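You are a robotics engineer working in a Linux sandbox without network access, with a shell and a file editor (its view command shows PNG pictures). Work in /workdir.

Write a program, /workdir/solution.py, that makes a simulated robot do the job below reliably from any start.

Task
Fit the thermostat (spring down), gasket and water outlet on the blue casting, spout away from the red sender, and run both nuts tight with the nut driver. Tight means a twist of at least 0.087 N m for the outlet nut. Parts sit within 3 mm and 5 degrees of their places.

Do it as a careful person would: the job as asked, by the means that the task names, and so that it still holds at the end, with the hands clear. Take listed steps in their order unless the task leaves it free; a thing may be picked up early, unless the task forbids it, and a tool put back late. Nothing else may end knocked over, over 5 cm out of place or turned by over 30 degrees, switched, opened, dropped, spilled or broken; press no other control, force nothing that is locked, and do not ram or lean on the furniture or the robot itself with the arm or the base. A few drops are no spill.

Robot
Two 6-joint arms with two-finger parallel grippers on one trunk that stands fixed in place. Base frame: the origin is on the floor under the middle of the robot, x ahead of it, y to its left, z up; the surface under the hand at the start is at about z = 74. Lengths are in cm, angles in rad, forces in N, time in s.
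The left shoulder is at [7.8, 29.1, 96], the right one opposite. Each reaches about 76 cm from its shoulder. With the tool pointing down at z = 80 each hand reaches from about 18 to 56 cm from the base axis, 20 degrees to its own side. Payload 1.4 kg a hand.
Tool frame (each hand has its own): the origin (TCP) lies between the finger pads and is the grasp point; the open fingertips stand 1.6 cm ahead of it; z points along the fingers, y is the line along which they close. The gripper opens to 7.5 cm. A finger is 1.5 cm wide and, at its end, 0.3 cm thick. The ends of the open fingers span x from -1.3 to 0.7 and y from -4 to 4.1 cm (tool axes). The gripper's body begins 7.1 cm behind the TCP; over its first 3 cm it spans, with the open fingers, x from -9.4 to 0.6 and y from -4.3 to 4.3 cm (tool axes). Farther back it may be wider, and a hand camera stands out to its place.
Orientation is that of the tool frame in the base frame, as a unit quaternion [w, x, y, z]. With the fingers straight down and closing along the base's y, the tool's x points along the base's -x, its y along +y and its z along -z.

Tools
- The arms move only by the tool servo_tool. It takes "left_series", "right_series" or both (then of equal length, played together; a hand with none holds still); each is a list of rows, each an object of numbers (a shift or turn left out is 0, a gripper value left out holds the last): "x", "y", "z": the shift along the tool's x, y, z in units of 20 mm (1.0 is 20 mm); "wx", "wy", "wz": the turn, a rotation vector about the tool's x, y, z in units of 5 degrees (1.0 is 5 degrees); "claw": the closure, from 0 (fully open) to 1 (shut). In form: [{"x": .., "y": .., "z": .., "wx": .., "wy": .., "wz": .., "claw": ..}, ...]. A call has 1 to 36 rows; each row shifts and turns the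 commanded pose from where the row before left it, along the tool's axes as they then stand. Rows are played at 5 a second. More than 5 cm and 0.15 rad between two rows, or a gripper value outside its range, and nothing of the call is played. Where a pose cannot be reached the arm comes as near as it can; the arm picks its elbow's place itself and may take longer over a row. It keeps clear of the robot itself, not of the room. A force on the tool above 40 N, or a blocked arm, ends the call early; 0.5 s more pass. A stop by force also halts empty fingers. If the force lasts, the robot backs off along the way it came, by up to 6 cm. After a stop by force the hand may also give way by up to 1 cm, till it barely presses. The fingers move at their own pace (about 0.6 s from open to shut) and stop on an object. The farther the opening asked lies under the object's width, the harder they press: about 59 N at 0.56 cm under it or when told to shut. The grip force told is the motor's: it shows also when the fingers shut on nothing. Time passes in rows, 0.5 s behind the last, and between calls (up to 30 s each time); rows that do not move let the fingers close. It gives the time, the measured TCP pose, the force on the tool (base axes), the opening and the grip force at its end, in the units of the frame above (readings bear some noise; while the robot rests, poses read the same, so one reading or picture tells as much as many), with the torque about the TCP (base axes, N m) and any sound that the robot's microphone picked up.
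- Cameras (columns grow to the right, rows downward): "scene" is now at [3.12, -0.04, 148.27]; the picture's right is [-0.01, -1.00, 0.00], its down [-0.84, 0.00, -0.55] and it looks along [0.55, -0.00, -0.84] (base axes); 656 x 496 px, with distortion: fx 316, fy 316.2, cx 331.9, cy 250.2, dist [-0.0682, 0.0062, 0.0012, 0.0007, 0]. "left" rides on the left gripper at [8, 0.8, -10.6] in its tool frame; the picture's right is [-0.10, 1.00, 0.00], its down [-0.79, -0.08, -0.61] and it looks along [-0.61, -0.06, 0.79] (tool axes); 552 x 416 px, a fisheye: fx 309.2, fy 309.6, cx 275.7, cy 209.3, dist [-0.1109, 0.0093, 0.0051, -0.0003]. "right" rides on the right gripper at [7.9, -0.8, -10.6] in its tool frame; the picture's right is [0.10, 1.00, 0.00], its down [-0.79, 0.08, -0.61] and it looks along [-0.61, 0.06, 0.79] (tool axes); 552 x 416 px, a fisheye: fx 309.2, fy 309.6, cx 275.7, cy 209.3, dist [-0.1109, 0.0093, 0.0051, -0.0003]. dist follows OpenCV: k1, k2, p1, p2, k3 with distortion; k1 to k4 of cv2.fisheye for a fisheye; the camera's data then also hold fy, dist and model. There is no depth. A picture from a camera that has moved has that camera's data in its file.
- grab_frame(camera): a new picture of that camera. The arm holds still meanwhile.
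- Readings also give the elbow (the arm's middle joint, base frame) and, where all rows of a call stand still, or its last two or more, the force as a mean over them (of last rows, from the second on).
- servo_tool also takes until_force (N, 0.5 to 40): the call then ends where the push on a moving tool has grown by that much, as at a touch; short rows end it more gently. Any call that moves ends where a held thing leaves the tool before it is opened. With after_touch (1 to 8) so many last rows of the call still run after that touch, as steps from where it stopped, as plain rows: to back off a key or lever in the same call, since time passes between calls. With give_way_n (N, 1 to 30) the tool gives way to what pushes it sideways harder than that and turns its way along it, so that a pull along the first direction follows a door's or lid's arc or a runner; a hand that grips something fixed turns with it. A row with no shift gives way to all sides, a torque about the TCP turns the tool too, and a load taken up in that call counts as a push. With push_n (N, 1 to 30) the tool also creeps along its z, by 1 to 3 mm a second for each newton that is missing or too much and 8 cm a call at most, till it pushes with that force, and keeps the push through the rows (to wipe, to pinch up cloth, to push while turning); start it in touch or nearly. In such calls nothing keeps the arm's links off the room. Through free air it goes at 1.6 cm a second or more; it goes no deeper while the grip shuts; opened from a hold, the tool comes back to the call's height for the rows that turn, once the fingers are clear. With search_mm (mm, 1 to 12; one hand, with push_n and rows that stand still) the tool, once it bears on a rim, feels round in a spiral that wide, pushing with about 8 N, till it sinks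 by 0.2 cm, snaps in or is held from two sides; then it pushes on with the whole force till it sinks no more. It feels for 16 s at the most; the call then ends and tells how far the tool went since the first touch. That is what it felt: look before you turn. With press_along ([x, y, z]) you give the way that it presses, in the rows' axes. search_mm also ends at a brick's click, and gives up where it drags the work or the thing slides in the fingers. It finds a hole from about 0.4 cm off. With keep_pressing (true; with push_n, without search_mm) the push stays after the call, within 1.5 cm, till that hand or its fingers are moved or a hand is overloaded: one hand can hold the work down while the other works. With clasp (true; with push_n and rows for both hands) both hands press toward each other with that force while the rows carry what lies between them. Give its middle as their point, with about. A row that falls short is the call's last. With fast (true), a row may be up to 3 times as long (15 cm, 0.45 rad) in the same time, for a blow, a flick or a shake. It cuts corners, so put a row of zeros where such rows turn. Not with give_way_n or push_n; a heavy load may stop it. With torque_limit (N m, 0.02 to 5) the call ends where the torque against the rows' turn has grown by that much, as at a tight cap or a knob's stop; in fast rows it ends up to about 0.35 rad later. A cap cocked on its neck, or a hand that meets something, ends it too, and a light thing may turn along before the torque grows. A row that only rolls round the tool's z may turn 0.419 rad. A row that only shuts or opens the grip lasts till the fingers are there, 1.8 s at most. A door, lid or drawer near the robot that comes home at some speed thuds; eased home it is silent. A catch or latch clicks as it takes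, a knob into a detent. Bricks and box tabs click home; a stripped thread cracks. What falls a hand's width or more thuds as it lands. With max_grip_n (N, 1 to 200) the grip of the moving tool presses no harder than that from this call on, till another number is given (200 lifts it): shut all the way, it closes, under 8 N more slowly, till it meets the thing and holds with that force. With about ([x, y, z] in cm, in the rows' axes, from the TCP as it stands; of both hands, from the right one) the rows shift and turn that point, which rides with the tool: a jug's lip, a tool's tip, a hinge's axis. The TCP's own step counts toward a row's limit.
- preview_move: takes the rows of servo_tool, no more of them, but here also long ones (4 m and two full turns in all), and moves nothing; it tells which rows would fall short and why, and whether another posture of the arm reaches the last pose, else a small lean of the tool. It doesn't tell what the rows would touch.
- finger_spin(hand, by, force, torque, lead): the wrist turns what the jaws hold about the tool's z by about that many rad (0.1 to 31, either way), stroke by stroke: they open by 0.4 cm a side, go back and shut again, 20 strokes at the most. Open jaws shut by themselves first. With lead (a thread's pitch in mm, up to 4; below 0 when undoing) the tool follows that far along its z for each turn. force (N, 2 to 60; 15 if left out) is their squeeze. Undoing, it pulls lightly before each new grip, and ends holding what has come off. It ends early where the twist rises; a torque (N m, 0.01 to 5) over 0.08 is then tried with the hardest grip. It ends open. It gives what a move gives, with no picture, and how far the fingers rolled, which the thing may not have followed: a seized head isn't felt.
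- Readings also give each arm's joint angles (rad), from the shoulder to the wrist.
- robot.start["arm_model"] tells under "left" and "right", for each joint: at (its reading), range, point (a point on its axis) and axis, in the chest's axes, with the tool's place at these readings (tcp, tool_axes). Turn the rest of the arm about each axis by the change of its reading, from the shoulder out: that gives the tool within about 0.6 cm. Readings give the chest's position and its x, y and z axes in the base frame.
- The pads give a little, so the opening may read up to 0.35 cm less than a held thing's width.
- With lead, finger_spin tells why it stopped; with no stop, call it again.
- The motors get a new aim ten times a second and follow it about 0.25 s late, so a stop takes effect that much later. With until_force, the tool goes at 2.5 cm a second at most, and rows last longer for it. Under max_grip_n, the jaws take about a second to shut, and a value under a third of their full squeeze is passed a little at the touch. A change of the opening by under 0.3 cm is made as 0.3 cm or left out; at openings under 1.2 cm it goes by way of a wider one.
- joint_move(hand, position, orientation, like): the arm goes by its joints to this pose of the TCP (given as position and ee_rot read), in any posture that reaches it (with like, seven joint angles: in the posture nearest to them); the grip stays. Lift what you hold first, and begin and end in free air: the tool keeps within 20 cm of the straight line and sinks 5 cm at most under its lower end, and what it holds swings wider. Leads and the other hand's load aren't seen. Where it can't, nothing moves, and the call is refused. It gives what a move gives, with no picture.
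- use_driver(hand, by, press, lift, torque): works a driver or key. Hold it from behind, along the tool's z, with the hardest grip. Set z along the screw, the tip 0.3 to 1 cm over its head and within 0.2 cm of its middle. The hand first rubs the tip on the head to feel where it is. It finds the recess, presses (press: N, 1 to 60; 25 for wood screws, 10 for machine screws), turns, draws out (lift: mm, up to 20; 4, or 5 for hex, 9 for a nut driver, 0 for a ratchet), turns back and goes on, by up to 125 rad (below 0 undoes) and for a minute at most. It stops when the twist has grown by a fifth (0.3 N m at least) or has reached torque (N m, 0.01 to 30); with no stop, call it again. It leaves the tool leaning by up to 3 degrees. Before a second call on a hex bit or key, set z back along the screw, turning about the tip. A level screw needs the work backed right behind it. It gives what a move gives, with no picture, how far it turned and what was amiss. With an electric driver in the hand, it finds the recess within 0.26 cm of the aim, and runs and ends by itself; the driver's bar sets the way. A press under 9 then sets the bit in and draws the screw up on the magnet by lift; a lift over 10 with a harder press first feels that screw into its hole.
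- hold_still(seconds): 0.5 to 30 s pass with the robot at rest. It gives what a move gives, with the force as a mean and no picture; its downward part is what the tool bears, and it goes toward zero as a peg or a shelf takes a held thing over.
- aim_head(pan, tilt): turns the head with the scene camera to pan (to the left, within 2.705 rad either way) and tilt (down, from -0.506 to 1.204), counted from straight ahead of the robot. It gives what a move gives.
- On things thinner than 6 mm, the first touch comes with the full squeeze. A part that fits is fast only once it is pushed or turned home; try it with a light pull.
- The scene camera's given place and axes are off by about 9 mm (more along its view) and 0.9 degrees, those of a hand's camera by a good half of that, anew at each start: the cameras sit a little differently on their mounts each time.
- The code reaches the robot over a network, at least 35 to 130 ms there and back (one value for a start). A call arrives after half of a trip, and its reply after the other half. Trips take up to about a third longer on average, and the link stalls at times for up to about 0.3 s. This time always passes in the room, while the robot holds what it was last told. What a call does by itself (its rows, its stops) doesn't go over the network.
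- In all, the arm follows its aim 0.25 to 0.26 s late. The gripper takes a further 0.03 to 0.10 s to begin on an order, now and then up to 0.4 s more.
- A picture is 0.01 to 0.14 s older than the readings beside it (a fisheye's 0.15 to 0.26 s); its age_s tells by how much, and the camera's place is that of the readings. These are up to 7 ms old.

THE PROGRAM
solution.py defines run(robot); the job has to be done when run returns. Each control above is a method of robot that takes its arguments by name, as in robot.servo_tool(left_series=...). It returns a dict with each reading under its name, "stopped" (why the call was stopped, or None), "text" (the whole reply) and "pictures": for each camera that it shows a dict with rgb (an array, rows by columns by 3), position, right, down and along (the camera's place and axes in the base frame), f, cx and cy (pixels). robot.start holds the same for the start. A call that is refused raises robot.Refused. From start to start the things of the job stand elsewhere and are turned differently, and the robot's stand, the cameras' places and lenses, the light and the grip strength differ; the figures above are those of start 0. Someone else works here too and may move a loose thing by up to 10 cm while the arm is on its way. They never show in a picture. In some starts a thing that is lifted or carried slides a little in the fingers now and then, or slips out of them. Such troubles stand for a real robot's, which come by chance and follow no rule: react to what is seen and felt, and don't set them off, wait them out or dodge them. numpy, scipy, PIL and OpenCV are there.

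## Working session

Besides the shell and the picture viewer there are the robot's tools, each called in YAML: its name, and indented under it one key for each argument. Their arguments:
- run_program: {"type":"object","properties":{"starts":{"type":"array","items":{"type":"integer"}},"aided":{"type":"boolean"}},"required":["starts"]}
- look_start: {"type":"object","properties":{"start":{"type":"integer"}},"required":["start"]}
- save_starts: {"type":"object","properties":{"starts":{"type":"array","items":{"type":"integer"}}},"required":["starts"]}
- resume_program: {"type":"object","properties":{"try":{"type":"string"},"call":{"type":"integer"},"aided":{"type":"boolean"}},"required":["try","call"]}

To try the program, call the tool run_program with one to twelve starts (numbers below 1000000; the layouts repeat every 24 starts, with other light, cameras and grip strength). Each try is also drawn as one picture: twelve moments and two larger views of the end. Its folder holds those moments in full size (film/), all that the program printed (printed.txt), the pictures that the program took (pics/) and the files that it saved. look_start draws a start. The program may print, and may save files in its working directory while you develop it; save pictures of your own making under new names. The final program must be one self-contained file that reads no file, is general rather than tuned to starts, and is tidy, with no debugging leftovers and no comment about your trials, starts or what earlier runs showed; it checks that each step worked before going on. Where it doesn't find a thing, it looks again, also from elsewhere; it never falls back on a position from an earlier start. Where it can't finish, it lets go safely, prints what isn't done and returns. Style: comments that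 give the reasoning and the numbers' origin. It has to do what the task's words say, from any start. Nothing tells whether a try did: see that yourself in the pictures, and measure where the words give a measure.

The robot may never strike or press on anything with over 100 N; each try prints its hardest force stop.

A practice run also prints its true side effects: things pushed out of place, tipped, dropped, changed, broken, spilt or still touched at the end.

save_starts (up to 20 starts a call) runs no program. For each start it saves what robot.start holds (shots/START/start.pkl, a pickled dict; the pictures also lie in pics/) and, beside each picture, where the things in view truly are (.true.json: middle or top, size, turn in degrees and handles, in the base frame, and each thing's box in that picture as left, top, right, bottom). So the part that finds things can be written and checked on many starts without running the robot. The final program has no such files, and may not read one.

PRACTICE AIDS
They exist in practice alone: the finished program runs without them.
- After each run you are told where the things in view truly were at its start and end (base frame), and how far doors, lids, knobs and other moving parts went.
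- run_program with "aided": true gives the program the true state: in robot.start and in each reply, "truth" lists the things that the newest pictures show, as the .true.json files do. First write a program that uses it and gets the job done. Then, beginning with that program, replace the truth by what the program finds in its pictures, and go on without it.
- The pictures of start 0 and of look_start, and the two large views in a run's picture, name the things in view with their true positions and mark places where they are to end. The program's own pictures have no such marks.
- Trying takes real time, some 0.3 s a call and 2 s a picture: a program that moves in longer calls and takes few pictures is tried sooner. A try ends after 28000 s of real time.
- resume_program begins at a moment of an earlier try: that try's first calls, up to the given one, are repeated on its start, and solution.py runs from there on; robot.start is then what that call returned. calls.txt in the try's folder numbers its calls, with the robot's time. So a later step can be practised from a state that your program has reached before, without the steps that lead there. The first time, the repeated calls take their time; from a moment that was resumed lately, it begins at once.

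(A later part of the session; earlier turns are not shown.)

```bash
cd /workdir; cat src/55_things.py src/60_bench.py
```

```text
# ---------------------------------------------------------------- loose things

def degrees(*args):
    return np.arange(*args) * DEG


def spun(t, step):
    return np.array([t @ turn(Z, a) for a in degrees(0, 360, step)])


def spread_out(poses, balls):
    return np.einsum('nij,bj->nbi', poses[:, :3, :3], balls[:, :3]) + poses[:, None, :3, 3]


def pinches(point, depth, headings, leans):
    return [pinch(point, heading, lean, depth) for heading in headings for lean in leans]


def over_board(point):
    """How far inside the board's edge a point is."""
    return min(15 - abs(point[0] - 5), 34 - abs(point[1]))


def spread(pose, across, up, tilt, spin):
    """A covariance in a thing's own frame, from spreads along and about the board's axes."""
    rot = np.kron(np.eye(2), pose[:3, :3])
    return rot.T @ np.diag(np.square([across, across, up, tilt, tilt, spin])) @ rot


class Thing:
    """A loose thing: how it looks, how it can lie and how it can be held.

    middle, size: the middle and about the least width of its patch of paint
    rests: the ways it can lie, as (tilt, the direction in its own frame that it has fallen to, headings to try)
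    twins: turns in its own frame that leave it the same
    width, room: the jaws' opening on it, and how much more to come in; squeeze: their force
    weight: in N, from how far the arm sags with it"""

    def __init__(self, name, shape, paint, middle, size, rests, twins, width, room, squeeze, weight=0.0):
        self.name, self.shape, self.paint, self.middle, self.size = name, shape, paint, np.array(middle, float), size
        self.twins, self.width, self.open, self.squeeze = np.array(twins), width, width + room, squeeze
        self.weight, self.loosened = weight, width + 0.5      # the least opening that lets it go
        self.corners = np.vstack([solid[3] for solid in shape.solids])
        self.rests = [self.laid(turn(Z, a * DEG) @ turn(Y, tilt * DEG) @ turn(Z, -towards * DEG))
                      for tilt, towards, headings in rests for a in headings]
        few = self.corners[np.unique(np.round(self.corners / 0.7), axis=0, return_index=True)[1]]
        self.balls = np.c_[few, np.zeros(len(few))]
        self.grasps, self.penalty = np.zeros((0, 4, 4)), np.zeros(0)
        self.pose = self.home = None
        self.near = np.array([-8.0, 0, 0])      # where to look for it first
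        self.fitted = self.tight = False

    def laid(self, pose):
        return raised(pose, -apply(pose, self.corners)[:, 2].min())

    def allow(self, grasps, penalty=0.0):
        """Add grasps (tool poses in its own frame), save those in which the open hand would be inside it."""
        grasps, balls = np.array(grasps), hand_balls(self.open)
        grasps = grasps[(self.shape.clearance(spread_out(grasps, balls)) - balls[:, 3]).min(1) > 0]
        self.grasps = np.concatenate([self.grasps, grasps])
        self.penalty = np.r_[self.penalty, np.full(len(grasps), penalty)]
        return self

    def like(self, pose, other):
        """Of the poses that look the same as this one, the nearest to another."""
        twins = pose @ self.twins
        return twins[np.einsum('nij,ij->n', twins[:, :3, :3], other[:3, :3]).argmax()]

    def guesses(self, view, others):
        """Resting poses, with scores, on the patches of its paint for which nothing known accounts."""
        found = []
        for uv in view.patches(self.paint, self.size, others):
            for rest in self.rests:
                for level, side in ((TABLE, -1), (BOARD_TOP, 1)):
                    middle = apply(rest, self.middle)
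                    place = view.on_level(uv, level + middle[2])[0] - middle
                    if side * over_board(place) > -0.5 * self.size:
                        found.append(sweep(self.shape, frame(place) @ rest, view, self.paint, 0.7 * self.size))
        return found


MAKESHIFT = 3.0      # the penalty of a grasp that only serves to lay a thing down better


def make_nut_thing():
    nut = Thing('nut', NUT, BRASS, [0, 0, 0], 0.5, [(0, 0, (0, 20, 40)), (90, 90, range(0, 180, 30))],
                [*spun(np.eye(4), 60), *spun(turn(X, np.pi), 60)], 1.0, 1.1, 30)
    # Next to the board's edge there is only room for fingers that are set back or come at an angle to the flats;
    # the closing pads then turn the nut square.
    for askew in (0, -20, 20):
        for back in (0, 0.3, 0.55):
            grasps = [g for a in degrees(askew, 360 + askew, 60)
                      for g in pinches(apply(turn(Z, a), [-back, 0, 0]), 0.3, [a], degrees(0, 41, 8))]
            nut.allow(grasps, MAKESHIFT if back > 0.4 else 2 * back + 0.03 * abs(askew))
    # A nut on its side is taken across its corners.
    lying = turn(Y, np.pi / 2) @ turn(Z, -np.pi / 2)
    for back in (0, 0.3, 0.55):
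        nut.allow([twin @ inv(lying) @ g for twin in nut.twins
                   for g in pinches([-back, 0, 0], 0.35, [0], degrees(-16, 41, 8))], MAKESHIFT + 2 * back)
    return nut


def make_things():
    same, every = np.eye(4), range(0, 360, 20)
    thermostat = Thing('thermostat', THERMOSTAT, BRASS, [0, 0, 0], 2.0, [(0, 0, [0]), (56, 0, every), (146, 0, every)],
                       spun(same, 15), 3.1, 1.6, 40, 0.7)
    thermostat.allow(pinches([0, 0, 0.72], 0.45, degrees(0, 360, 15), degrees(-45, 61, 7.5)))
    # The gasket is taken by its wall, between the rails that it lies on, and lightly.
    gasket = Thing('gasket', GASKET, GREEN, [0, 0, 0], 3.0, [(0, 0, range(0, 180, 15))], spun(same, 180), 1.35, 1.0, 8)
    for a in np.r_[degrees(-20, 21, 10), degrees(160, 201, 10)]:
        gasket.allow(pinches(apply(turn(Z, a), [3.02, 0, 0.08]), 0.45, [a - 90 * DEG, a + 90 * DEG], degrees(0, 51, 7.5)))
    gasket.home = shift(6.5, 22, -4.7)
    outlet = Thing('outlet', OUTLET, GREY, [0.8, 0, 2.0], 3.6, [(0, 0, range(0, 360, 15))], [same], 5.2, 1.6, 200, 1.6)
    outlet.allow(pinches([0, 0, 2.0], 0.95, degrees(0, 360, 10), degrees(0, 61, 7.5)))
    driver = Thing('nut driver', DRIVER, BRASS, [0, 0, 7.0], 2.4, [(90, 90, every)], spun(same, 60), 2.85, 2.3, 200, 1.2)
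    driver.allow(pinches([0, 0, 7.4], 2.0, degrees(0, 360, 60), degrees(10, 66, 5)))
    driver.loosened = driver.open
    driver.home = frame([*HOLDER[:2], BOARD_TOP])
    return [thermostat, gasket, outlet, driver, make_nut_thing(), make_nut_thing()]


# ---------------------------------------------------------------- the bench: where things are, and getting about

# Places that the hand cameras are pointed at to see the whole bench; the later ones only when something is missing.
SURVEY = [(-9, 4), (-9, 21), (6, 6), (-9, -4), (-9, -21), (7, -16)]
OUTSKIRTS = [(10, -4), (8, 22), (8, -27), (-19, 12), (-19, -12), (-12, 34), (-12, -34)]
# Long moves stay above the tallest loose thing, since any of them may have been moved.
LOOSE_ZONE = Shape().solid(box((-30, 21), (-45, 45), (TABLE, 3.2)))


class Bench:
    """Both hands, where everything is, and moving among it."""

    def __init__(self, robot):
        self.robot = robot
        self.hands = [Hand(robot, 'left'), Hand(robot, 'right')]
        self.things = make_things()
        self.thermostat, self.gasket, self.outlet, self.driver, *self.nuts = self.things
        self.room = Shape()
        self.blind = 0        # pictures in a row that did not show the board in its place

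    def other(self, hand):
        return self.hands[hand is self.hands[0]]

    def holder(self, thing):
        return next((hand for hand in self.hands if hand.held is thing), None)

    def loose(self, but=()):
        for hand in self.hands:
            if hand.held:
                hand.held.pose = hand.load
        return sum((t.shape.placed(t.pose) for t in self.things if t.pose is not None and not t.fitted and t not in but), Shape())

    def scenery(self):
        """What stays put: the cameras find their own place by it."""
        fitted = [t.shape.placed(t.pose) for t in self.things if t.fitted]
        return sum(fitted, BOARD + (CASTING if fitted else BARE_CASTING))

    def all_but(self, *things):
        rest = [t.shape.placed(t.pose) for t in self.things if t.fitted and t not in things]
        return sum(rest, self.loose(things) + BOARD + CASTING)

    # -- finding things

    def find_board(self):
        """Find the board by the blue casting in the head's picture, and start the arms' estimates from it."""
        for hand in self.hands:
            if hand.estimate.foot is None:
                hand.swing([hand.rest])
            else:
                self.park(hand)
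        for pan, tilt in ((0, 1.0), (0.4, 0.9), (-0.4, 0.9), (0, 1.15)):
            self.robot.aim_head(pan=pan, tilt=tilt)
            view = View(self.robot.grab_frame(camera='scene')['pictures']['scene'])
            _, _, stats, middles = cv2.connectedComponentsWithStats((view.paint(BLUE, 2.0) > 0.5).astype(np.uint8))
            found = []
            for pixels, uv in zip(stats[1:, 4], middles[1:]):
                p = view.on_level(uv, FACE - 2.5)[0]
                # From the head the casting covers about 150 square cm.
                if 40 < pixels * (np.linalg.norm(p - view.eye) / view.focal[0]) ** 2 < 400 and np.hypot(*p[:2]) < 80:
                    for yaw in (0, -0.3, 0.3):
                        guess = shift(p[0] + 1.5, p[1], FACE) @ turn(Z, yaw)
                        guess = guess @ screw(search_paint(self.scenery(), guess, [view], [2, 2, 0.3, 0.01, 0.01, 0.12])[0])
                        found.append(fit_edges(self.scenery(), guess, [view], [1, 1, 1, 0.02, 0.02, 0.03], widest=3))
            best = max(found, key=lambda fit: fit.merit, default=None)
            if best and best.merit > 0.5:
                break
        else:
            raise Failed('the blue casting was not found')
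        # The head's view is least sure along its own direction, so slide along that to the known height.
        place = view.on_level(view.pixels(best.pose[:3, 3]), FACE)[0]
        board = frame((place + [*best.pose[:2, 3], FACE]) / 2) @ turn(Z, yaw_of(best.pose))
        for hand in self.hands:
            hand.estimate.place(board)
        self.blind = 0
        # The table, the instruction leaflet behind the board, and the robot's own beam.
        self.room = Shape().solid(box((-60, 60), (-90, 90), (TABLE - 9, TABLE))).solid(box((20.7, 40), (-23, 23), (TABLE, 25)))
        self.room += Shape().solid(box((0, 17), (-45, 45), (74, 93))).placed(inv(board))

    def look(self, hand):
        view = hand.look(self.scenery(), self.loose())
        self.blind = 0 if view.fit else self.blind + 1
        if self.blind > 1:
            raise Failed('the board is not where it was')
        return view

    def look_at(self, hand, point, distance=17.0):
        """Go to where a point shows just short of the fingertips, and take a picture."""
        towards = point - apply(hand.estimate.base(), hand.arm.root)
        aside, lean = (a.ravel() for a in np.meshgrid(degrees(-45, 46, 15), degrees(0, 61, 7.5)))
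        poses = np.array([tool_pose(point, np.arctan2(towards[1], towards[0]) + a, b) @ shift(3, 0, -distance)
                          for a, b in zip(aside, lean)])
        cost = self.costs(hand, poses, WIDEST, self.room + LOOSE_ZONE, 0) + aside ** 2 + 2 * lean ** 2
        if np.isinf(cost.min()):
            return None
        self.go(hand, poses[cost.argmin()], WIDEST)
        return self.look(hand)

    def survey(self):
        views = [self.look_at(self.hands[y < 0], np.array([x, y, BOARD_TOP])) for x, y in SURVEY]
        for thing in (self.driver, self.gasket, self.thermostat, self.outlet, *self.nuts):
            self.spot(thing, [view for view in views if view and view.fit])

    def spot(self, thing, views):
        """Find a thing in new pictures, wherever it lies; says whether they show it."""
        others, before = self.all_but(thing), thing.pose
        guesses = sorted((g for view in views for g in thing.guesses(view, others)), key=lambda g: -g[0])
        taken = self.loose([thing])
        guesses = [pose for score, pose in guesses if score > 0.1 and taken.clearance(apply(pose, thing.middle)) > 0]
        fits = [fit_edges(thing.shape, g, views, spread(g, 0.1 + 0.15 * thing.size, 0.04, 0.01, 0.2), others, widest=4)
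                for g in guesses[:10 if thing in self.nuts else 5] + [g for g in (before, thing.home) if g is not None]]
        # Most things stand, and most stay where they were.
        best = max(fits, default=None, key=lambda fit: fit.merit + 0.03 * (abs(fit.pose[2, 2]) > 0.9)
                   + 0.1 * (before is not None and gap(fit.pose, before)[0] < 1.5))
        if best is None or best.merit < 0.55:
            thing.pose = None
            return False
        if thing not in self.nuts and not (thing is self.driver and tilt_of(best.pose) < 0.2):
            # It may lean on something, so free its height and tilt where that fits clearly better.
            free = locate(thing.shape, best.pose, views, spread(best.pose, 0.25, 0.15, 0.08, 0.1), others, draws=3)
            best = free if free.merit > best.merit + 0.06 else best
        stayed = before is not None and gap(thing.like(best.pose, before), before)[1] < 0.6
        thing.pose = thing.like(best.pose, before) if stayed else best.pose
        return True

    def find(self, thing):
        """Look for a lost thing from one place after another, beginning where it was."""
        places = sorted(SURVEY + OUTSKIRTS, key=lambda p: np.linalg.norm(p - thing.near[:2]))
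        for x, y in [thing.near[:2]] + places:
            for hand in self.hands[::1 if y > 0 else -1]:
                view = self.look_at(hand, np.array([x, y, BOARD_TOP]))
                if view and view.fit and self.spot(thing, [view]):
                    return
                if view:
                    break
        raise Failed(f'the {thing.name} was not found')

    # -- getting about

    def clearances(self, poses, balls, obstacles):
        return (obstacles.clearance(spread_out(np.asarray(poses), balls)) - balls[:, 3]).min(1)

    def travel(self, hand, target, opening=None):
        """Swing the arm to a pose, over whatever is in the way."""
        balls = hand_balls(max(hand.opening, opening or 0))
        if hand.held:
            balls = np.vstack([balls, np.c_[apply(hand.grip, hand.held.balls[:, :3]), hand.held.balls[:, 3]]])
        obstacles = self.all_but(hand.held) + self.room

        def above(pose, height):
            """Higher up the arm reaches less far, so draw back as well where needed."""
            back = unit((apply(hand.estimate.base(), hand.arm.root) - pose[:3, 3]) * [1, 1, 0])
            angles = hand.estimate.angles(np.array([frame(s * back + height * Z) @ pose for s in np.arange(0, height + 1)]))
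            good = np.flatnonzero(hand.arm.room(angles) > 0.01)
            return [angles[good[0]]] if height > 0.5 and len(good) else []

        goal = hand.estimate.angles(target)
        if hand.arm.room(goal) < 0:
            raise Failed(f'a pose is out of the {hand.side} arm\'s reach')
        ends = np.array([hand.pose, target])
        needed = min(1.5, self.clearances(ends, balls, obstacles).min() - 0.1)
        least = np.zeros(2)
        if gap(*ends)[0] > 9:
            least = np.maximum(0, LOOSE_ZONE.solids[0][3][:, 2].max() + 1 - (spread_out(ends, balls)[..., 2] - balls[:, 3]).min(1))
        heights = sorted(((a, b) for a in (0, 4, 9, 15) for b in (0, 4, 9, 15)), key=sum)
        for a, b in [*(least + heights), *heights]:
            way = above(hand.pose, a) + above(target, b) + [goal]
            path = np.vstack([np.linspace(a, b, int(2 + 50 * abs(a - b).max())) for a, b in zip([hand.q] + way, way)])
            if self.clearances([hand.estimate.tool(q) for q in path], balls, obstacles).min() >= needed:
                return hand.swing(way, opening)
        raise Failed(f'no free way for the {hand.side} arm')

    def park(self, hand):
        if abs(hand.q - hand.rest).max() > 0.1:
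            self.travel(hand, hand.estimate.tool(hand.rest))

    def go(self, hand, target, opening=None):
        self.park(self.other(hand))
        self.travel(hand, target, opening)

    def costs(self, hand, poses, opening, obstacles, hover=3.0):
        """How awkward each tool pose is, with the way down to it; infinite where it can't be had."""
        shape, poses = poses.shape[:-2], poses.reshape(-1, 4, 4)
        cost = np.zeros(len(poses))
        for height in (0, hover):
            q = hand.estimate.angles(raised(poses, height))
            # A nearly straight elbow makes the hand's place uncertain.
            cost += np.where(hand.arm.room(q) > 0.06, 2 * np.maximum(0, 1.0 - q[:, 2] - hand.arm.bend) ** 2
                             + 0.03 * q[:, 5] ** 2 + 0.05 * q[:, 4] ** 2, np.inf)
        # Fingers that point upward or along the table are never of use.
        good = np.flatnonzero(np.isfinite(cost) & (poses[:, 2, 2] < -0.3))
        free = np.full(len(poses), -1.0)
        if len(good):
            poses, back = np.unique(poses[good].round(3), axis=0, return_inverse=True)
            balls = hand_balls(opening)
            free[good] = np.minimum(*[self.clearances(raised(poses, h), balls, obstacles) for h in (0.35, hover)])[back.ravel()]
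        return (cost + np.where(free > 0.1, 2 * np.maximum(0, 0.45 - free), np.inf)).reshape(shape)
```

```bash
cd /workdir; cat src/70_handling.py
```

```text
# ---------------------------------------------------------------- taking things and putting them down

HOVER = 3.5


class Handling(Bench):

    def stops(self, thing):
        """Poses on a free place in which a thing can be left to be taken anew, and what each costs at least."""
        reach = np.linalg.norm(thing.corners[:, :2], axis=1).max()
        obstacles = self.all_but(thing)
        places = []
        for x, y in box(np.arange(-22, 15, 2), np.arange(-28, 29, 2), [0])[:, :2]:
            level = BOARD_TOP if over_board((x, y)) > 0 else TABLE
            if abs(over_board((x, y))) > max(reach + 0.5, 3):
                around = np.vstack([ring(r, level + 0.7, 12) for r in np.linspace(0, reach + 2, 5)]) + [x, y, 0]
                if obstacles.clearance(around).min() > 0.65:
                    places.append(np.array([x, y, level]))
        # The hands turn farthest in front of the casting.
        places.sort(key=lambda p: np.linalg.norm(p[:2] - [-16, 0.4 * thing.pose[1, 3]]))
        if not places:
            raise Failed(f'there is no free place for the {thing.name}')
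        lying = thing.laid(frame(rot=thing.pose[:3, :3]))
        poses = [(turn(Z, a) @ lying, np.inf) for a in degrees(0, 360, 15)]
        if thing in self.nuts and abs(thing.pose[2, 2]) < 0.9:
            # Let go with a tilt of up to 30 degrees, a nut falls on its face; it would take 48 to fall back.
            poses += [(thing.laid(turn(Z, a) @ turn(X, tilt)), 1 + 2 * tilt ** 2)
                      for a in degrees(0, 360, 15) for tilt in degrees(-30, 31, 15)]
        return frame(places[0]) @ np.array([[p] for p, _ in poses]), np.array([c for _, c in poses])

    def plan(self, thing, goals, extra=0.0):
        """The best hand, grasp and place to carry a thing to, and whether that is a goal or just a stop on the way.

        Each goal is a series of poses that must all be had; `extra` adds a cost for each hand and grasp."""
        obstacles = self.all_but(thing) + self.room
        poses = thing.pose @ thing.grasps
        # At a lean of about 25 degrees the camera sees most and the wedge of the fingers is still clear of things.
        lean = np.arccos(-thing.grasps[:, 2, 2]) * np.sign(-thing.grasps[:, 2, 0] + 1e-9)
        style = thing.penalty + np.where(thing.penalty < MAKESHIFT, (lean - 0.45) ** 2, 0)
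        taking = style + [self.costs(hand, poses, thing.open, obstacles) for hand in self.hands]
        for cost, hand in zip(taking, self.hands):
            # A hand that is there already needn't look again.
            cost -= 0.3 * np.array([np.isfinite(c) and self.is_over(hand, p) for c, p in zip(cost, poses)])

        def leaving(places, wanted):
            cost = np.full((2, len(places), len(poses)), np.inf)
            for i, hand in enumerate(self.hands):
                tools = places[:, :, None] @ thing.grasps[wanted[i]]
                cost[i][:, wanted[i]] = self.costs(hand, tools, thing.loosened, obstacles).max(1)
            return cost

        fit_for_goal = np.where(thing.penalty < MAKESHIFT, extra, np.inf) + np.zeros((2, 1))
        places, cost = goals, leaving(goals, np.isfinite(taking + fit_for_goal)) + fit_for_goal[:, None]
        if np.isinf((taking[:, None] + cost).min()):
            onward = leaving(goals, np.isfinite(fit_for_goal)).min(1) + fit_for_goal
            places, to_go = self.stops(thing)
            there = leaving(places, np.ones((2, len(poses)), bool))
            # Work back from the goals: each round allows one more stop.
            for _ in range(3):
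                to_go = np.minimum(to_go, 1 + (there + style + onward[:, None]).min((0, 2)))
                cost = there + to_go[:, None]
                onward = np.minimum(onward, cost.min(1))
        total = taking[:, None] + cost
        if np.isinf(total.min()):
            raise Failed(f'the {thing.name} can\'t be reached as it lies')
        hand, place, grasp = np.unravel_index(total.argmin(), total.shape)
        return self.hands[hand], thing.grasps[grasp], places[place, 0], places is goals

    def is_over(self, hand, pose):
        distance, angle = gap(hand.pose, raised(pose, HOVER))
        return distance < 1.5 and angle < 0.3

    def best_place(self, hand, places, extra=0.0):
        """Of several series of poses for the thing held, the first pose of the easiest; None if none can be had."""
        thing = hand.held
        cost = self.costs(hand, places @ inv(hand.grip), thing.loosened, self.all_but(thing) + self.room).max(1) + extra
        return places[cost.argmin(), 0] if np.isfinite(cost.min()) else None

    def take(self, thing, goals, extra=0.0):
        """Get a thing into a hand that can bring it to one of the goals; returns that hand and goal."""
        seen = False
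        for _ in range(14):
            hand = self.holder(thing)
            if hand:
                goal = self.best_place(hand, goals)
                if goal is not None:
                    return hand, goal
                self.put_aside(hand)
            if thing.pose is None:
                self.find(thing)
                seen = False
            thing.near = thing.pose[:3, 3]
            hand, grasp, place, final = self.plan(thing, goals, extra)
            if not (seen and self.is_over(hand, thing.pose @ grasp)):
                self.go(hand, raised(thing.pose @ grasp, HOVER), thing.open)
                seen = self.spot(thing, [self.look(hand)])
                continue
            seen = False
            if not self.pick(hand, thing, grasp):
                continue
            if not final:
                self.set_down(hand, place)
            elif (np.array(gap(inv(hand.grip), grasp)) < [0.5, 0.2]).all():
                return hand, place
        raise Failed(f'the {thing.name} could not be taken')

    def pick(self, hand, thing, grasp):
        """From above a thing: close in, look again, grip and lift. Says whether it is in the hand."""
        hand.line(raised(thing.pose @ grasp, 1.0), opening=thing.open)
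        view = self.look(hand)
        fit = locate(thing.shape, thing.pose, [view], spread(thing.pose, 0.12, 0.02, 0.005, 0.05), self.all_but(thing), draws=3)
        if fit.merit < 0.5:
            hand.line(raised(hand.pose, HOVER - 1))
            return False
        thing.pose = fit.pose
        hand.line(thing.pose @ grasp, 3)
        hand.settle(thing.pose @ grasp)
        hand.jaws(0, thing.squeeze)
        # The pads give by up to 0.35 cm.
        if not -0.45 < hand.opening - thing.width < 0.3:
            hand.jaws(thing.open)
            hand.line(raised(hand.pose, HOVER))
            return False
        # Closing has centred it between the pads and turned a nut's flats to them.
        hand.held, hand.grip = thing, inv(hand.pose) @ thing.pose
        hand.grip[1, 3] = inv(grasp)[1, 3]
        if thing in self.nuts and abs(thing.pose[2, 2]) > 0.9:
            hand.grip = hand.grip @ turn(Z, wrap(np.arctan2(-hand.grip[1, 0], hand.grip[1, 1]), np.pi / 3))
        thing.fitted = False
        self.lift(hand, 4.5)
        self.see_held(hand, 0.1)
        return True

    def lift(self, hand, height):
        """Raise the thing held. A socket binds under the least twist or lean and would take the casting along,
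        so the driver is first drawn up with a light pull and a wobble."""
        start = hand.load
        if hand.held is self.driver and tilt_of(start) < 0.3:
            for n in range(4):
                here = raised(start, (hand.load - start)[2, 3])
                leans = [turn([np.cos(0.9 * k), np.sin(0.9 * k), 0], (1.5 + 0.5 * n) * DEG) for k in range(16)]
                hand.guide(*[(raised(here, 0.04 * k) @ lean @ turn(Z, (2 + n) * DEG * (-1) ** (k // 2)), 3 * Z, 1)
                             for k, lean in enumerate(leans)])
                if hand.load[2, 3] > start[2, 3] + 1.0:
                    break
            else:
                raise Failed('the nut driver is stuck')
        hand.line(raised(start, height) @ inv(hand.grip), 5)

    def see_held(self, hand, doubt=0.03):
        """Look at the thing in the hand, which may have slid; returns its pose."""
        thing, view = hand.held, self.look(hand)
        thing.near = hand.load[:3, 3]
        if hand.opening < 0.5 * thing.width:
            hand.held = thing.pose = None
            raise Failed(f'the {thing.name} is not in the hand')
        others = self.all_but(thing)
        rates = np.stack([unscrew(inv(hand.grip) @ screw(1e-4 * d) @ hand.grip) * 1e4 for d in np.eye(6)], 1)
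        fit = locate(thing.shape, hand.load, [view], rates @ covariance([doubt] * 3 + [doubt / 3] * 3) @ rates.T, others, draws=2)
        # Between the pads it can shift along the tool's x and z and turn about its y.
        slid = locate(thing.shape, hand.load, [view], rates @ covariance([0.3, 0.05, 0.3, 0.02, 0.15, 0.02]) @ rates.T, others)
        fit = slid if slid.merit > fit.merit + 0.1 else fit
        if fit.merit < 0.4:
            raise Failed(f'the {thing.name} can\'t be made out in the hand')
        hand.grip = inv(hand.pose) @ fit.pose
        return fit.pose

    def bring(self, hand, goal, height):
        """Carry the thing held to `height` above a goal, and correct its place by eye."""
        if gap(hand.load, raised(goal, height))[0] > 3.5:
            self.go(hand, raised(goal, height + 2) @ inv(hand.grip))
            self.see_held(hand, 0.05)
        for _ in range(3):
            hand.line(raised(goal, height) @ inv(hand.grip), 3)
            believed = hand.load
            if gap(self.see_held(hand), believed)[0] < 0.2:
                break
        hand.settle(raised(goal, height) @ inv(hand.grip), tries=2)

    def rub(self, hand, pose, radius, force):
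        """Press the thing held on and lead it round a spiral, out and back, so that it finds its place."""
        radii = radius * np.interp(np.arange(28), [0, 12, 19, 27], [0.3, 1, 1, 0])
        spiral = [shift(r * np.cos(a), r * np.sin(a), 0) @ pose for r, a in zip(radii, degrees(0, 28 * 45, 45))]
        hand.guide((pose, 0 * Z, 3 + int(4 * gap(hand.load, pose)[0])), (pose, -force * Z, 3), *[(p, -force * Z, 1) for p in spiral])

    def let_go(self, hand, room=1.2, lift=4.0):
        """Stop pressing, open the jaws and draw them off upward."""
        hand.line(hand.pose)
        hand.held.pose, hand.held = hand.load, None
        hand.jaws(min(WIDEST, hand.opening + room))
        hand.line(raised(hand.pose, lift), 4)

    def set_down(self, hand, place):
        thing = hand.held
        self.bring(hand, place, 1.0)
        hand.guide((place, 0 * Z, 6), (place, -2 * Z, 3))
        self.let_go(hand)
        rests = frame(place[:3, 3] * [1, 1, 0] + Z * (BOARD_TOP if over_board(place[:3, 3]) > 0 else TABLE))
        thing.pose = rests @ thing.laid(frame(rot=thing.pose[:3, :3]))
        self.spot(thing, [self.look(hand)])

    def put_aside(self, hand):
        places, _ = self.stops(hand.held)
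        place = self.best_place(hand, places)
        if place is None:
            raise Failed(f'the {hand.held.name} can\'t be laid down')
        self.set_down(hand, place)
```

```bash
cd /workdir; cat src/80_job.py; cat devtools.py
```

```text
# ---------------------------------------------------------------- the job

FLANGE_TOP = GASKET_THICK + FLANGE_THICK
NUT_STARTED = STUD_TOP + NUT_HIGH / 2 - 0.11      # a nut sinks 0.11 cm onto the stud's chamfer before the thread takes it
NUT_TIGHT = FLANGE_TOP + NUT_HIGH / 2
SOCKET_DEPTH = 0.82
MOUTH_DOWN = NUT_TIGHT + NUT_HIGH / 2 - SOCKET_DEPTH      # the height of its mouth on a tight nut
PITCH = 0.1
STROKE = 60 * DEG                                 # from one pair of the handle's flats to the next
# A seated nut resists by 0.009 N m more with each degree. The reading wanders by 0.05 N m, so a rise of 0.25 is
# safely over the 0.087 asked for, and with half a stroke more still far from the 1.5 that the thread bears.
TIGHT = 0.25


class Job(Handling):

    def check(self, hand, thing, goal, across, up, tilt):
        """Look whether a thing that has been let go lies at its goal; it then counts as fitted."""
        thing.pose = goal
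        view = self.look(hand)
        fit = locate(thing.shape, goal, [view], spread(goal, 0.1, 0.15, 0.04, 0.04), self.all_but(thing))
        off = fit.pose[:3, 3] - goal[:3, 3]
        if fit.merit < 0.5 or np.hypot(*off[:2]) > across or off[2] > up or tilt_of(fit.pose) > tilt * DEG:
            thing.pose = fit.pose if fit.merit > 0.5 else goal
            raise Failed(f'the {thing.name} is not in its place')
        thing.fitted = True

    def lower(self, hand, goal, height, radius, force, down):
        """Work the thing held into its place, till it is seen to be less than `down` above it."""
        for wider in (1, 1.4, 1.8):
            self.bring(hand, goal, height)
            self.rub(hand, goal, wider * radius, force)
            pose = self.see_held(hand)
            if pose[2, 3] < goal[2, 3] + down and np.hypot(*(pose - goal)[:2, 3]) < 0.3:
                return
        raise Failed(f'the {hand.held.name} does not go into its place')

    def fit_thermostat(self):
        hand, goal = self.take(self.thermostat, spun(shift(0, 0, SEAT), 15)[:, None])
        self.bring(hand, goal, 3.2)             # the spring's end just above the face
        self.lower(hand, goal, 0.8, 0.4, 7.5, 0.11)
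        self.let_go(hand, 1.0)
        self.check(hand, self.thermostat, goal, 0.2, 0.13, 2.5)

    def fit_gasket(self):
        # The fingertips stand out below the gasket, so it is let go on the studs, half a centimetre up.
        hand, goal = self.take(self.gasket, spun(shift(0, 0, 0.55), 180)[:, None])
        self.lower(hand, goal, 1.4, 0.2, 1.5, 0.6)
        self.let_go(hand, 0.8)
        self.check(hand, self.gasket, raised(goal, -0.55), 0.25, 0.22, 3.5)

    def fit_outlet(self):
        hand, goal = self.take(self.outlet, shift(0, 0, GASKET_THICK)[None, None])
        self.lower(hand, goal, 1.8, 0.25, 5, 0.35)
        self.let_go(hand, 1.0)
        self.check(hand, self.outlet, goal, 0.25, 0.25, 3)

    def start_nut(self, nut, side):
        """Set a nut on a stud and give it its first part of a turn with the fingers."""
        twist = turn(Z, -30 * DEG)
        goals = spun(shift(0, side * STUD_Y, NUT_STARTED), 10)
        hand, goal = self.take(nut, np.stack([goals, goals @ twist], 1))
        for radius in (0.25, 0.35, 0.45, 0.35):
            self.bring(hand, goal, 0.5)
            self.rub(hand, goal, radius, 6)
            # Once the thread has it, it stays down under a light pull.
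            hand.guide((goal @ twist, -5 * Z, 8), (goal @ twist, 8 * Z, 5))
            pose = self.see_held(hand)
            if np.hypot(*(pose - goal)[:2, 3]) < 0.2 and abs(pose[2, 3] - NUT_STARTED) < 0.18:
                break
        else:
            raise Failed('a nut does not catch on its stud')
        hand.guide((pose, 0 * Z, 3))
        goal = frame(goal[:3, 3]) @ turn(Z, yaw_of(hand.load))
        self.let_go(hand, 0.9, 2.5)
        self.check(hand, nut, goal, 0.2, 0.3, 12)

    # -- the nut driver

    def arcs(self, place):
        """For each heading of the driver at a place, the poses that it passes in turning in and in its strokes."""
        return np.array([[raised(start, z) @ turn(Z, a * DEG) for z, a in ((0, 0), (0, -40), (0, -80), (-1, 0), (-1, -80))]
                         for start in spun(frame(place), 10)])

    def stud(self, nut):
        return np.r_[nut.pose[:2, 3], NUT_STARTED + NUT_HIGH / 2]

    def take_driver(self, nut):
        """Have the driver in a hand, with a lean that will do for both nuts; returns the hand and where strokes begin."""
        driver, obstacles = self.driver, self.all_but(self.driver) + self.room
        last = self.arcs(self.stud(self.nuts[1]))
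        extra = [self.costs(hand, last[:, :, None] @ driver.grasps, driver.open, obstacles).max(1).min(0) for hand in self.hands]
        return self.take(driver, self.arcs(self.stud(nut)), np.array(extra))

    def hook_in(self, hand, top, tilt, start, draw, twists):
        """Get the socket's mouth from the top of a nut or a hole down over or into it; says whether it went.

        The driver leans back and comes down `start` cm behind the middle, so that its low rim drops over the edge
        even when some millimetres off. Drawn back with `draw` N (forward if negative), that rim centres it."""
        back = -unit((top @ inv(hand.grip))[:3, 2] * [1, 1, 0])

        def pose(behind, up, tilt, twist=0.0):
            return frame(behind * back + up * Z) @ about(top[:3, 3], turn(np.cross(Z, back), tilt)) @ top @ turn(Z, twist)

        end = start + 0.15 * draw
        self.bring(hand, pose(start, 0, tilt), 0.8)
        hand.guide((pose(start, -0.3, tilt), 0 * Z, 5), (pose(start, -0.3, tilt), -1.5 * Z, 3), (pose(end, -0.3, tilt), draw * back - 2 * Z, 5),
                   (pose(end, -0.3, 0), 0.5 * draw * back - 3 * Z, 8), *[(pose(end, -0.6, 0, twist), -3 * Z, 5) for twist in twists],
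                   (pose(0, -1.1, 0, twists[-1]), -Z, 4))
        reached = self.see_held(hand, 0.05)
        if reached[2, 3] < top[2, 3] - 0.45 and np.hypot(*(reached - top)[:2, 3]) < 0.45:
            return True
        self.lift(hand, 2.5)
        return False

    def see_nut(self, hand, nut):
        """See how far down its stud a nut is, and how it is turned."""
        view, others = self.look(hand), self.all_but(nut)
        fits = [fit_edges(NUT, shift(*nut.pose[:2, 3], z) @ turn(Z, a), [view], [0.04, 0.04, 0.08, 0.005, 0.005, 0.15], others, widest=3)
                for a in degrees(0, 60, 15) for z in np.linspace(NUT_TIGHT, NUT_STARTED, 4)]
        best = max(fits, key=lambda fit: fit.merit)
        if best.merit < 0.5:
            raise Failed('a nut can\'t be made out on its stud')
        nut.pose = shift(*nut.pose[:2, 3], best.pose[2, 3]) @ turn(Z, yaw_of(best.pose))

    def engage(self, hand, nut, start):
        """Set the socket on a nut; returns the driver's pose at the end of a stroke."""
        self.go(hand, raised(start, 2.0) @ inv(hand.grip))
        # The hand's camera is unsure of its distance from the mouth, so later tries aim farther and nearer.
        for aim in (0.05, -0.2, 0.3, 0.05):
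            self.see_nut(hand, nut)
            # The socket takes the nut when their flats are in line.
            behind = (yaw_of(start) - yaw_of(nut.pose)) % STROKE
            top = frame(nut.pose[:3, 3] + NUT_HIGH / 2 * Z) @ turn(Z, yaw_of(start) - behind)
            if self.hook_in(hand, top, 9 * DEG, aim, -1.0, [8 * DEG, -15 * DEG]):
                return raised(top, -SOCKET_DEPTH) @ turn(Z, behind - max(behind + 15 * DEG, 70 * DEG))
        raise Failed('the socket does not go over the nut')

    def arc(self, hand, pose, start, end):
        """What to send to turn the driver from one angle to another."""
        rows = eased(2 + int(abs(end - start) / 0.1))
        return hand.commands([pose @ turn(Z, start + s * (end - start)) @ inv(hand.grip) for s in rows])

    def drive(self, hand, end):
        """Turn a nut down stroke by stroke till it is tight. The driver stands on the nut while the jaws go back."""
        driver, torques = self.driver, []

        def tight(sent, openings=None):
            hand.play(sent, openings, max_grip_n=200)
            if abs(hand.opening - driver.width) > 0.45:
                raise Failed('the nut driver is not between the fingers')
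            torques.append(hand.torque[2])
            # The reading has the wrist's friction in it, 0.05 to 0.15 N m.
            return torques[-1] > TIGHT + np.median([0.15] * 3 + torques[:-1])

        hand.held, driver.pose = None, end
        if tight(self.arc(hand, end, wrap(yaw_of(hand.load) - yaw_of(end)), 0)):
            return
        hand.grip = inv(min(driver.grasps, key=lambda g: gap(g, inv(hand.grip))[1]))
        for n in range(round((NUT_STARTED - NUT_TIGHT) / PITCH * 6) + 12):
            if n % 3 == 0:
                hand.anchor()
            back = [hand.sent] * 3 + self.arc(hand, end, 0, STROKE)
            ahead = back[-1:] * 5 + self.arc(hand, end, STROKE, STROKE / 2)
            if (tight(back + ahead, [driver.open] * (len(back) + 1) + [0] * (len(ahead) - 1))
                    or tight(self.arc(hand, end, STROKE / 2, 0))):
                return
            driver.pose = end = frame([*end[:2, 3], max(MOUTH_DOWN, end[2, 3] - PITCH / 6)], end[:3, :3])
        raise Failed('a nut does not come tight')

    def tighten(self, nut):
        hand, start = self.take_driver(nut)
        if not nut.tight:
            self.drive(hand, self.engage(hand, nut, start))
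            nut.tight = True
            hand.anchor()
            self.look(hand)
            # The driver stands on the nut, which tells how it sits in the hand after all those strokes.
            nut.pose = shift(*nut.pose[:2, 3], NUT_TIGHT) @ turn(Z, yaw_of(hand.load))
            hand.held, hand.grip = self.driver, inv(hand.pose) @ raised(nut.pose, MOUTH_DOWN - NUT_TIGHT)
            self.lift(hand, 3.0)
        else:
            self.go(hand, raised(start, 2.0) @ inv(hand.grip))
        self.see_held(hand, 0.1)
        self.see_nut(hand, nut)
        if nut.pose[2, 3] > NUT_TIGHT + 0.25:
            nut.tight = False
            raise Failed('a nut is not down on the flange')

    def return_driver(self):
        tops = spun(frame(HOLDER), 10)
        hand, top = self.take(self.driver, np.stack([tops, raised(tops, -3)], 1))
        if not any(self.hook_in(hand, top, 12 * DEG, aim, 1.0, [0]) for aim in (-0.45, -0.2, -0.7, -0.45)):
            raise Failed('the nut driver does not go into its holder')
        hand.guide((raised(top, -3), -2 * Z, 10))
        self.see_held(hand, 0.05)
        self.let_go(hand, 2.0, 5.0)
        self.check(hand, self.driver, raised(top, -3), 0.4, 0.6, 8)

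    # -- all of it

    def recover(self):
        """After a failed step: get the hands up, and find out where the board is and what they still hold."""
        for hand in self.hands:
            hand.anchor()
            if hand.held and hand.opening < 0.5 * hand.held.width:
                hand.held.pose, hand.held = None, None
            if hand.held and hand.load[2, 3] < 3:
                try:
                    self.lift(hand, 3)
                except Failed:
                    self.let_go(hand, 2.0, 5.0)
            elif not hand.held and hand.pose[2, 3] < 10:
                if hand.opening < 4:
                    hand.jaws(hand.opening + 1.5)
                hand.line(raised(hand.pose, 4), 4)
        if self.blind:
            self.find_board()

    def attempt(self, step, *args):
        for tries_left in (3, 2, 1, 0):
            try:
                return step(*args)
            except Failed as trouble:
                if not tries_left:
                    raise
                print(f'Trying again, since {trouble}.')
                self.recover()

    def steps(self):
        return [('the thermostat', self.fit_thermostat), ('the gasket', self.fit_gasket), ('the outlet', self.fit_outlet),
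                ('starting the left nut', lambda: self.start_nut(self.nuts[0], 1)),
                ('starting the right nut', lambda: self.start_nut(self.nuts[1], -1)),
                ('tightening the left nut', lambda: self.tighten(self.nuts[0])),
                ('tightening the right nut', lambda: self.tighten(self.nuts[1])),
                ('putting the nut driver back', self.return_driver)]


# ---------------------------------------------------------------- DEV
import pickle, os, time
np.set_printoptions(precision=2, suppress=True, linewidth=170)
class Spy:
    def __init__(s, robot): s._r = robot; s.calls = 0; s.start = robot.start; s.truth = robot.start.get('truth'); s.Refused = robot.Refused; s.t = 0; s.tq = None
    def __getattr__(s, n):
        if n.startswith('_'): raise AttributeError(n)
        f = getattr(s._r, n)
        def g(**k):
            r = f(**k); s.calls += 1
            if 'pictures' in r and r['pictures'] and r.get('truth'): s.truth = r['truth']
            s.t = r.get('time_s', s.t)
            if s.tq is not None and n == 'servo_tool': s.tq.append(r)
            if r.get('stopped'): log(f'[{s.calls}] STOPPED', r['stopped'])
            tail = r.get('text', '').split('head pan, tilt')[-1].split(']', 1)[-1].strip() if 'head pan, tilt' in r.get('text', '') else ''
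            if n == 'servo_tool' and tail and 'mean' not in tail: log(f'[{s.calls}] TEXT', tail[:200])
            return r
        return g
class _P(pickle.Pickler):
    def persistent_id(s, o): return 'robot' if isinstance(o, Spy) else None
    def reducer_override(s, o):
        if isinstance(o, type) and o.__name__ in _MINE: return (eval, ('__import__("builtins")._cls["%s"]' % o.__name__,))
        return NotImplemented
_MINE = ('Hand', 'Bench', 'Thing', 'Shape', 'Estimate', 'Linkage', 'View', 'Fit', 'Job', 'Handling')
import builtins
builtins._cls = globals()
def dump(o, name):
    with open(name, 'wb') as f: _P(f).dump(o)
def undump(name, robot=None):
    class U(pickle.Unpickler):
        def persistent_load(s, p): return robot
    return U(open(name, 'rb')).load()
def checkpoint(b, name):
    dump((b, b.robot.calls, getattr(b.robot, 'origin', None)), f'ck_{name}.pkl')
def resume(robot, path):
    b, robot.calls, robot.origin = undump(path, robot)
    for t, n in zip(b.things, make_things()):
        n.pose, n.fitted, n.tight, n.near = t.pose, t.fitted, t.tight, t.near; t.__dict__.update(n.__dict__)
    return b
def true(robot, name):
    return [(np.array(t['centre']) - robot.origin, t['yaw'], t['tilt']) for t in robot.truth if t['name'].endswith(name)]
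def overlay(robot, v, items, name, centre=None, r=70):
    sc = 2 if centre is None else max(2, int(300 / r))
    im = cv2.resize((255 * (v.rgb[..., ::-1] / 255.) ** .75).astype(np.uint8), None, fx=sc, fy=sc, interpolation=cv2.INTER_CUBIC)
    for shape, t, others in items:
        e = v.edges_of(shape, t, others)
        if not len(e): continue
        uv, n = v.normals(e, t); o, s = v.steps(uv, n, e[:, 16], 2); ok = (s * np.exp(-.5 * (o / .7) ** 2)).max(1) > 0.2
        for u, k in zip(uv, ok): cv2.circle(im, tuple(int(a) for a in ((u + .5) * sc - .5) * 8), int(8 * max(.6, sc / 5)), (0, 255, 0) if k else (0, 0, 255), -1, cv2.LINE_AA, 3)
    if centre is not None:
        c = (v.pixels(centre) * sc).astype(int); r = int(r * sc); im = cv2.copyMakeBorder(im, r, r, r, r, 0); c = np.clip(c, 0, np.array(im.shape[1::-1]) - 2 * r); im = im[c[1]:c[1] + 2 * r, c[0]:c[0] + 2 * r]
    cv2.imwrite(f'o_{robot.calls:03d}_{name}.png', im[::-1, ::-1] if v.fisheye else im)
def log(*a):
    with open('log.txt', 'a') as f: print(*a, file=f)
def truth_of(robot, t):
    if not robot.truth or getattr(robot, 'origin', None) is None: return ''
    n = {'thermostat': 'wax thermostat', 'outlet': 'water outlet', 'nut': 'outlet nut', 'nut driver': 'driver'}.get(t.name, t.name)
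    c = true(robot, n)
    if not c: return ' true ?'
    if t.pose is not None: c = [min(c, key=lambda k: np.linalg.norm(k[0] - t.pose[:3, 3]))]
    return ' true ' + ' '.join('%s y%d t%d' % (k[0].round(1), wrap((k[1] + 90) * DEG) / DEG, k[2]) for k in c)
def ps(p): return 'None' if p is None else '%s y%.0f t%.1f' % (p[:3, 3], yaw_of(p) / DEG, tilt_of(p) / DEG)
_last = {}
def hook(cls, name, after=None, before=None):
    f = getattr(cls, name)
    def g(self, *a, **k):
        if before: before(self, *a, **k)
        t0 = time.process_time(); r = f(self, *a, **k); _last['cpu_' + name] = _last.get('cpu_' + name, 0) + time.process_time() - t0
        if after: after(self, r, *a, **k)
        return r
    setattr(cls, name, g)
def instrument():
    global locate
    loc = locate
    def locate(*a, **k):
        f = loc(*a, **k); _last['fits'] = _last.get('fits', [])[-1:] + [f]; return f
    def L(s, *a): log('[%d]' % s.robot.calls, *a)
    def looked(s, v, h):
        _last['view'] = v
        g = [t for t in s.robot.truth or [] if 'parts board' in t['name']]
        if not v.fit or v.fit.share < .6: L(s, '  POOR LOOK', h.side, v.fit and '%.2f %d' % (v.fit.share, v.fit.count))
        elif np.linalg.norm(h.pose[:3, 3] - _last['p'][:3, 3]) > .25: L(s, '  look jump', h.side, h.pose[:3, 3] - _last['p'][:3, 3], '%.2f' % v.fit.share)
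    hook(Bench, 'look', looked, lambda s, h: _last.update(p=h.pose))
    def pic(s, t, tag):
        if t.pose is not None: overlay(s.robot, _last['view'], [(t.shape, t.pose, s.all_but(t))], tag + '_' + t.name.replace(' ', ''), t.pose[:3, 3], 40 if t.name == 'nut' else 140)
    def spotted(s, r, t, vs):
        L(s, ' spot', t.name, ps(t.pose), truth_of(s.robot, t))
        if len(vs) == 1: pic(s, t, 'spot')
    hook(Bench, 'spot', spotted)
    hook(Bench, 'find', None, lambda s, t: L(s, ' FIND', t.name))
    def planned(s, r, t, *a, **k):
        h, g, p, fin = r; T = t.pose @ g; i = abs(t.grasps - g).sum((1, 2)).argmin()
        L(s, ' plan', t.name, h.side, 'pen %.1f lean %.0f' % (t.penalty[i], np.arccos(-T[2, 2]) / DEG), 'q', (h.estimate.angles(T) / DEG).round(), '->', (h.estimate.angles(p @ g) / DEG).round(), 'goal' if fin else 'STOP ' + ps(p))
    hook(Handling, 'plan', planned)
    hook(Handling, 'pick', lambda s, r, h, t, g: L(s, ' pick', t.name, r, h.opening))
    def seen(s, r, h, *a):
        s.loose(); L(s, '  held', ps(r), 'm', *['%.2f' % f.merit for f in _last['fits']], 'dg', (inv(_last['g']) @ h.grip)[:3, 3], 'F', h.force, truth_of(s.robot, h.held)); pic(s, h.held, 'held')
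    hook(Handling, 'see_held', seen, lambda s, h, *a: _last.update(g=h.grip))
    hook(Handling, 'rub', lambda s, r, h, p, rad, f: L(s, ' rubbed', rad, f, ps(h.load)))
    hook(Handling, 'lift', lambda s, r, h, z: h.held is s.driver and L(s, ' lifted', ps(h.load), 'F', h.force))
    hook(Job, 'see_nut', lambda s, r, h, n: (L(s, ' see_nut', ps(n.pose), truth_of(s.robot, n)), pic(s, n, 'see')))
    hook(Job, 'hook_in', lambda s, r, *a: L(s, ' hook_in', r))
    c = Job.check
    def check(s, h, t, goal, *a):
        try: c(s, h, t, goal, *a)
        finally: f = _last['fits'][-1]; L(s, ' check', t.name, ps(f.pose), 'm %.2f' % f.merit, truth_of(s.robot, t)); pic(s, t, 'check')
    Job.check = check
    d = Job.drive
    def drive(s, h, end):
        s.robot.tq = []
        try: d(s, h, end)
        finally: L(s, ' drive', len(s.robot.tq), np.array([r[h.side + '_torque'][2] for r in s.robot.tq])[np.r_[0:4, -8:0] if len(s.robot.tq) > 8 else slice(None)], 'open', *np.percentile([r[h.side + '_opening'] for r in s.robot.tq], [0, 50, 100])); s.robot.tq = None
    Job.drive = drive
    hook(Job, 'recover', None, lambda s: L(s, ' RECOVER', sys.exc_info()[1]))
    hook(Bench, 'travel'); hook(Bench, 'costs')
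import sys, traceback
def dev_run(robot, ck=None, first=0, last=99, prep=None):
    robot = Spy(robot); instrument(); t0 = time.time()
    if ck: job = resume(robot, ck)
    else:
        job = Job(robot); job.find_board()
        g = [t for t in robot.truth or [] if 'gasket' in t['name']]
        robot.origin = np.r_[np.array(g[0]['centre'][:2]) - [6.5, 22], 81] if g else None
        job.survey()
    name = ''
    try:
        if prep: prep(job)
        for i, (name, step) in list(enumerate(job.steps()))[first:last]:
            checkpoint(job, str(i)); log('==', i, name, 'call', robot.calls, 't=%.0f' % robot.t, 'real %.0f' % (time.time() - t0))
            job.attempt(step)
        checkpoint(job, 'end')
        for h in job.hands: job.park(h)
        print('DONE')
    except Exception as e:
        log(traceback.format_exc()); print('FAILED', name, repr(e))
    log('real %.0f cpu %.0f' % (time.time() - t0, time.process_time()), {k: round(v) for k, v in _last.items() if k.startswith('cpu')})
```

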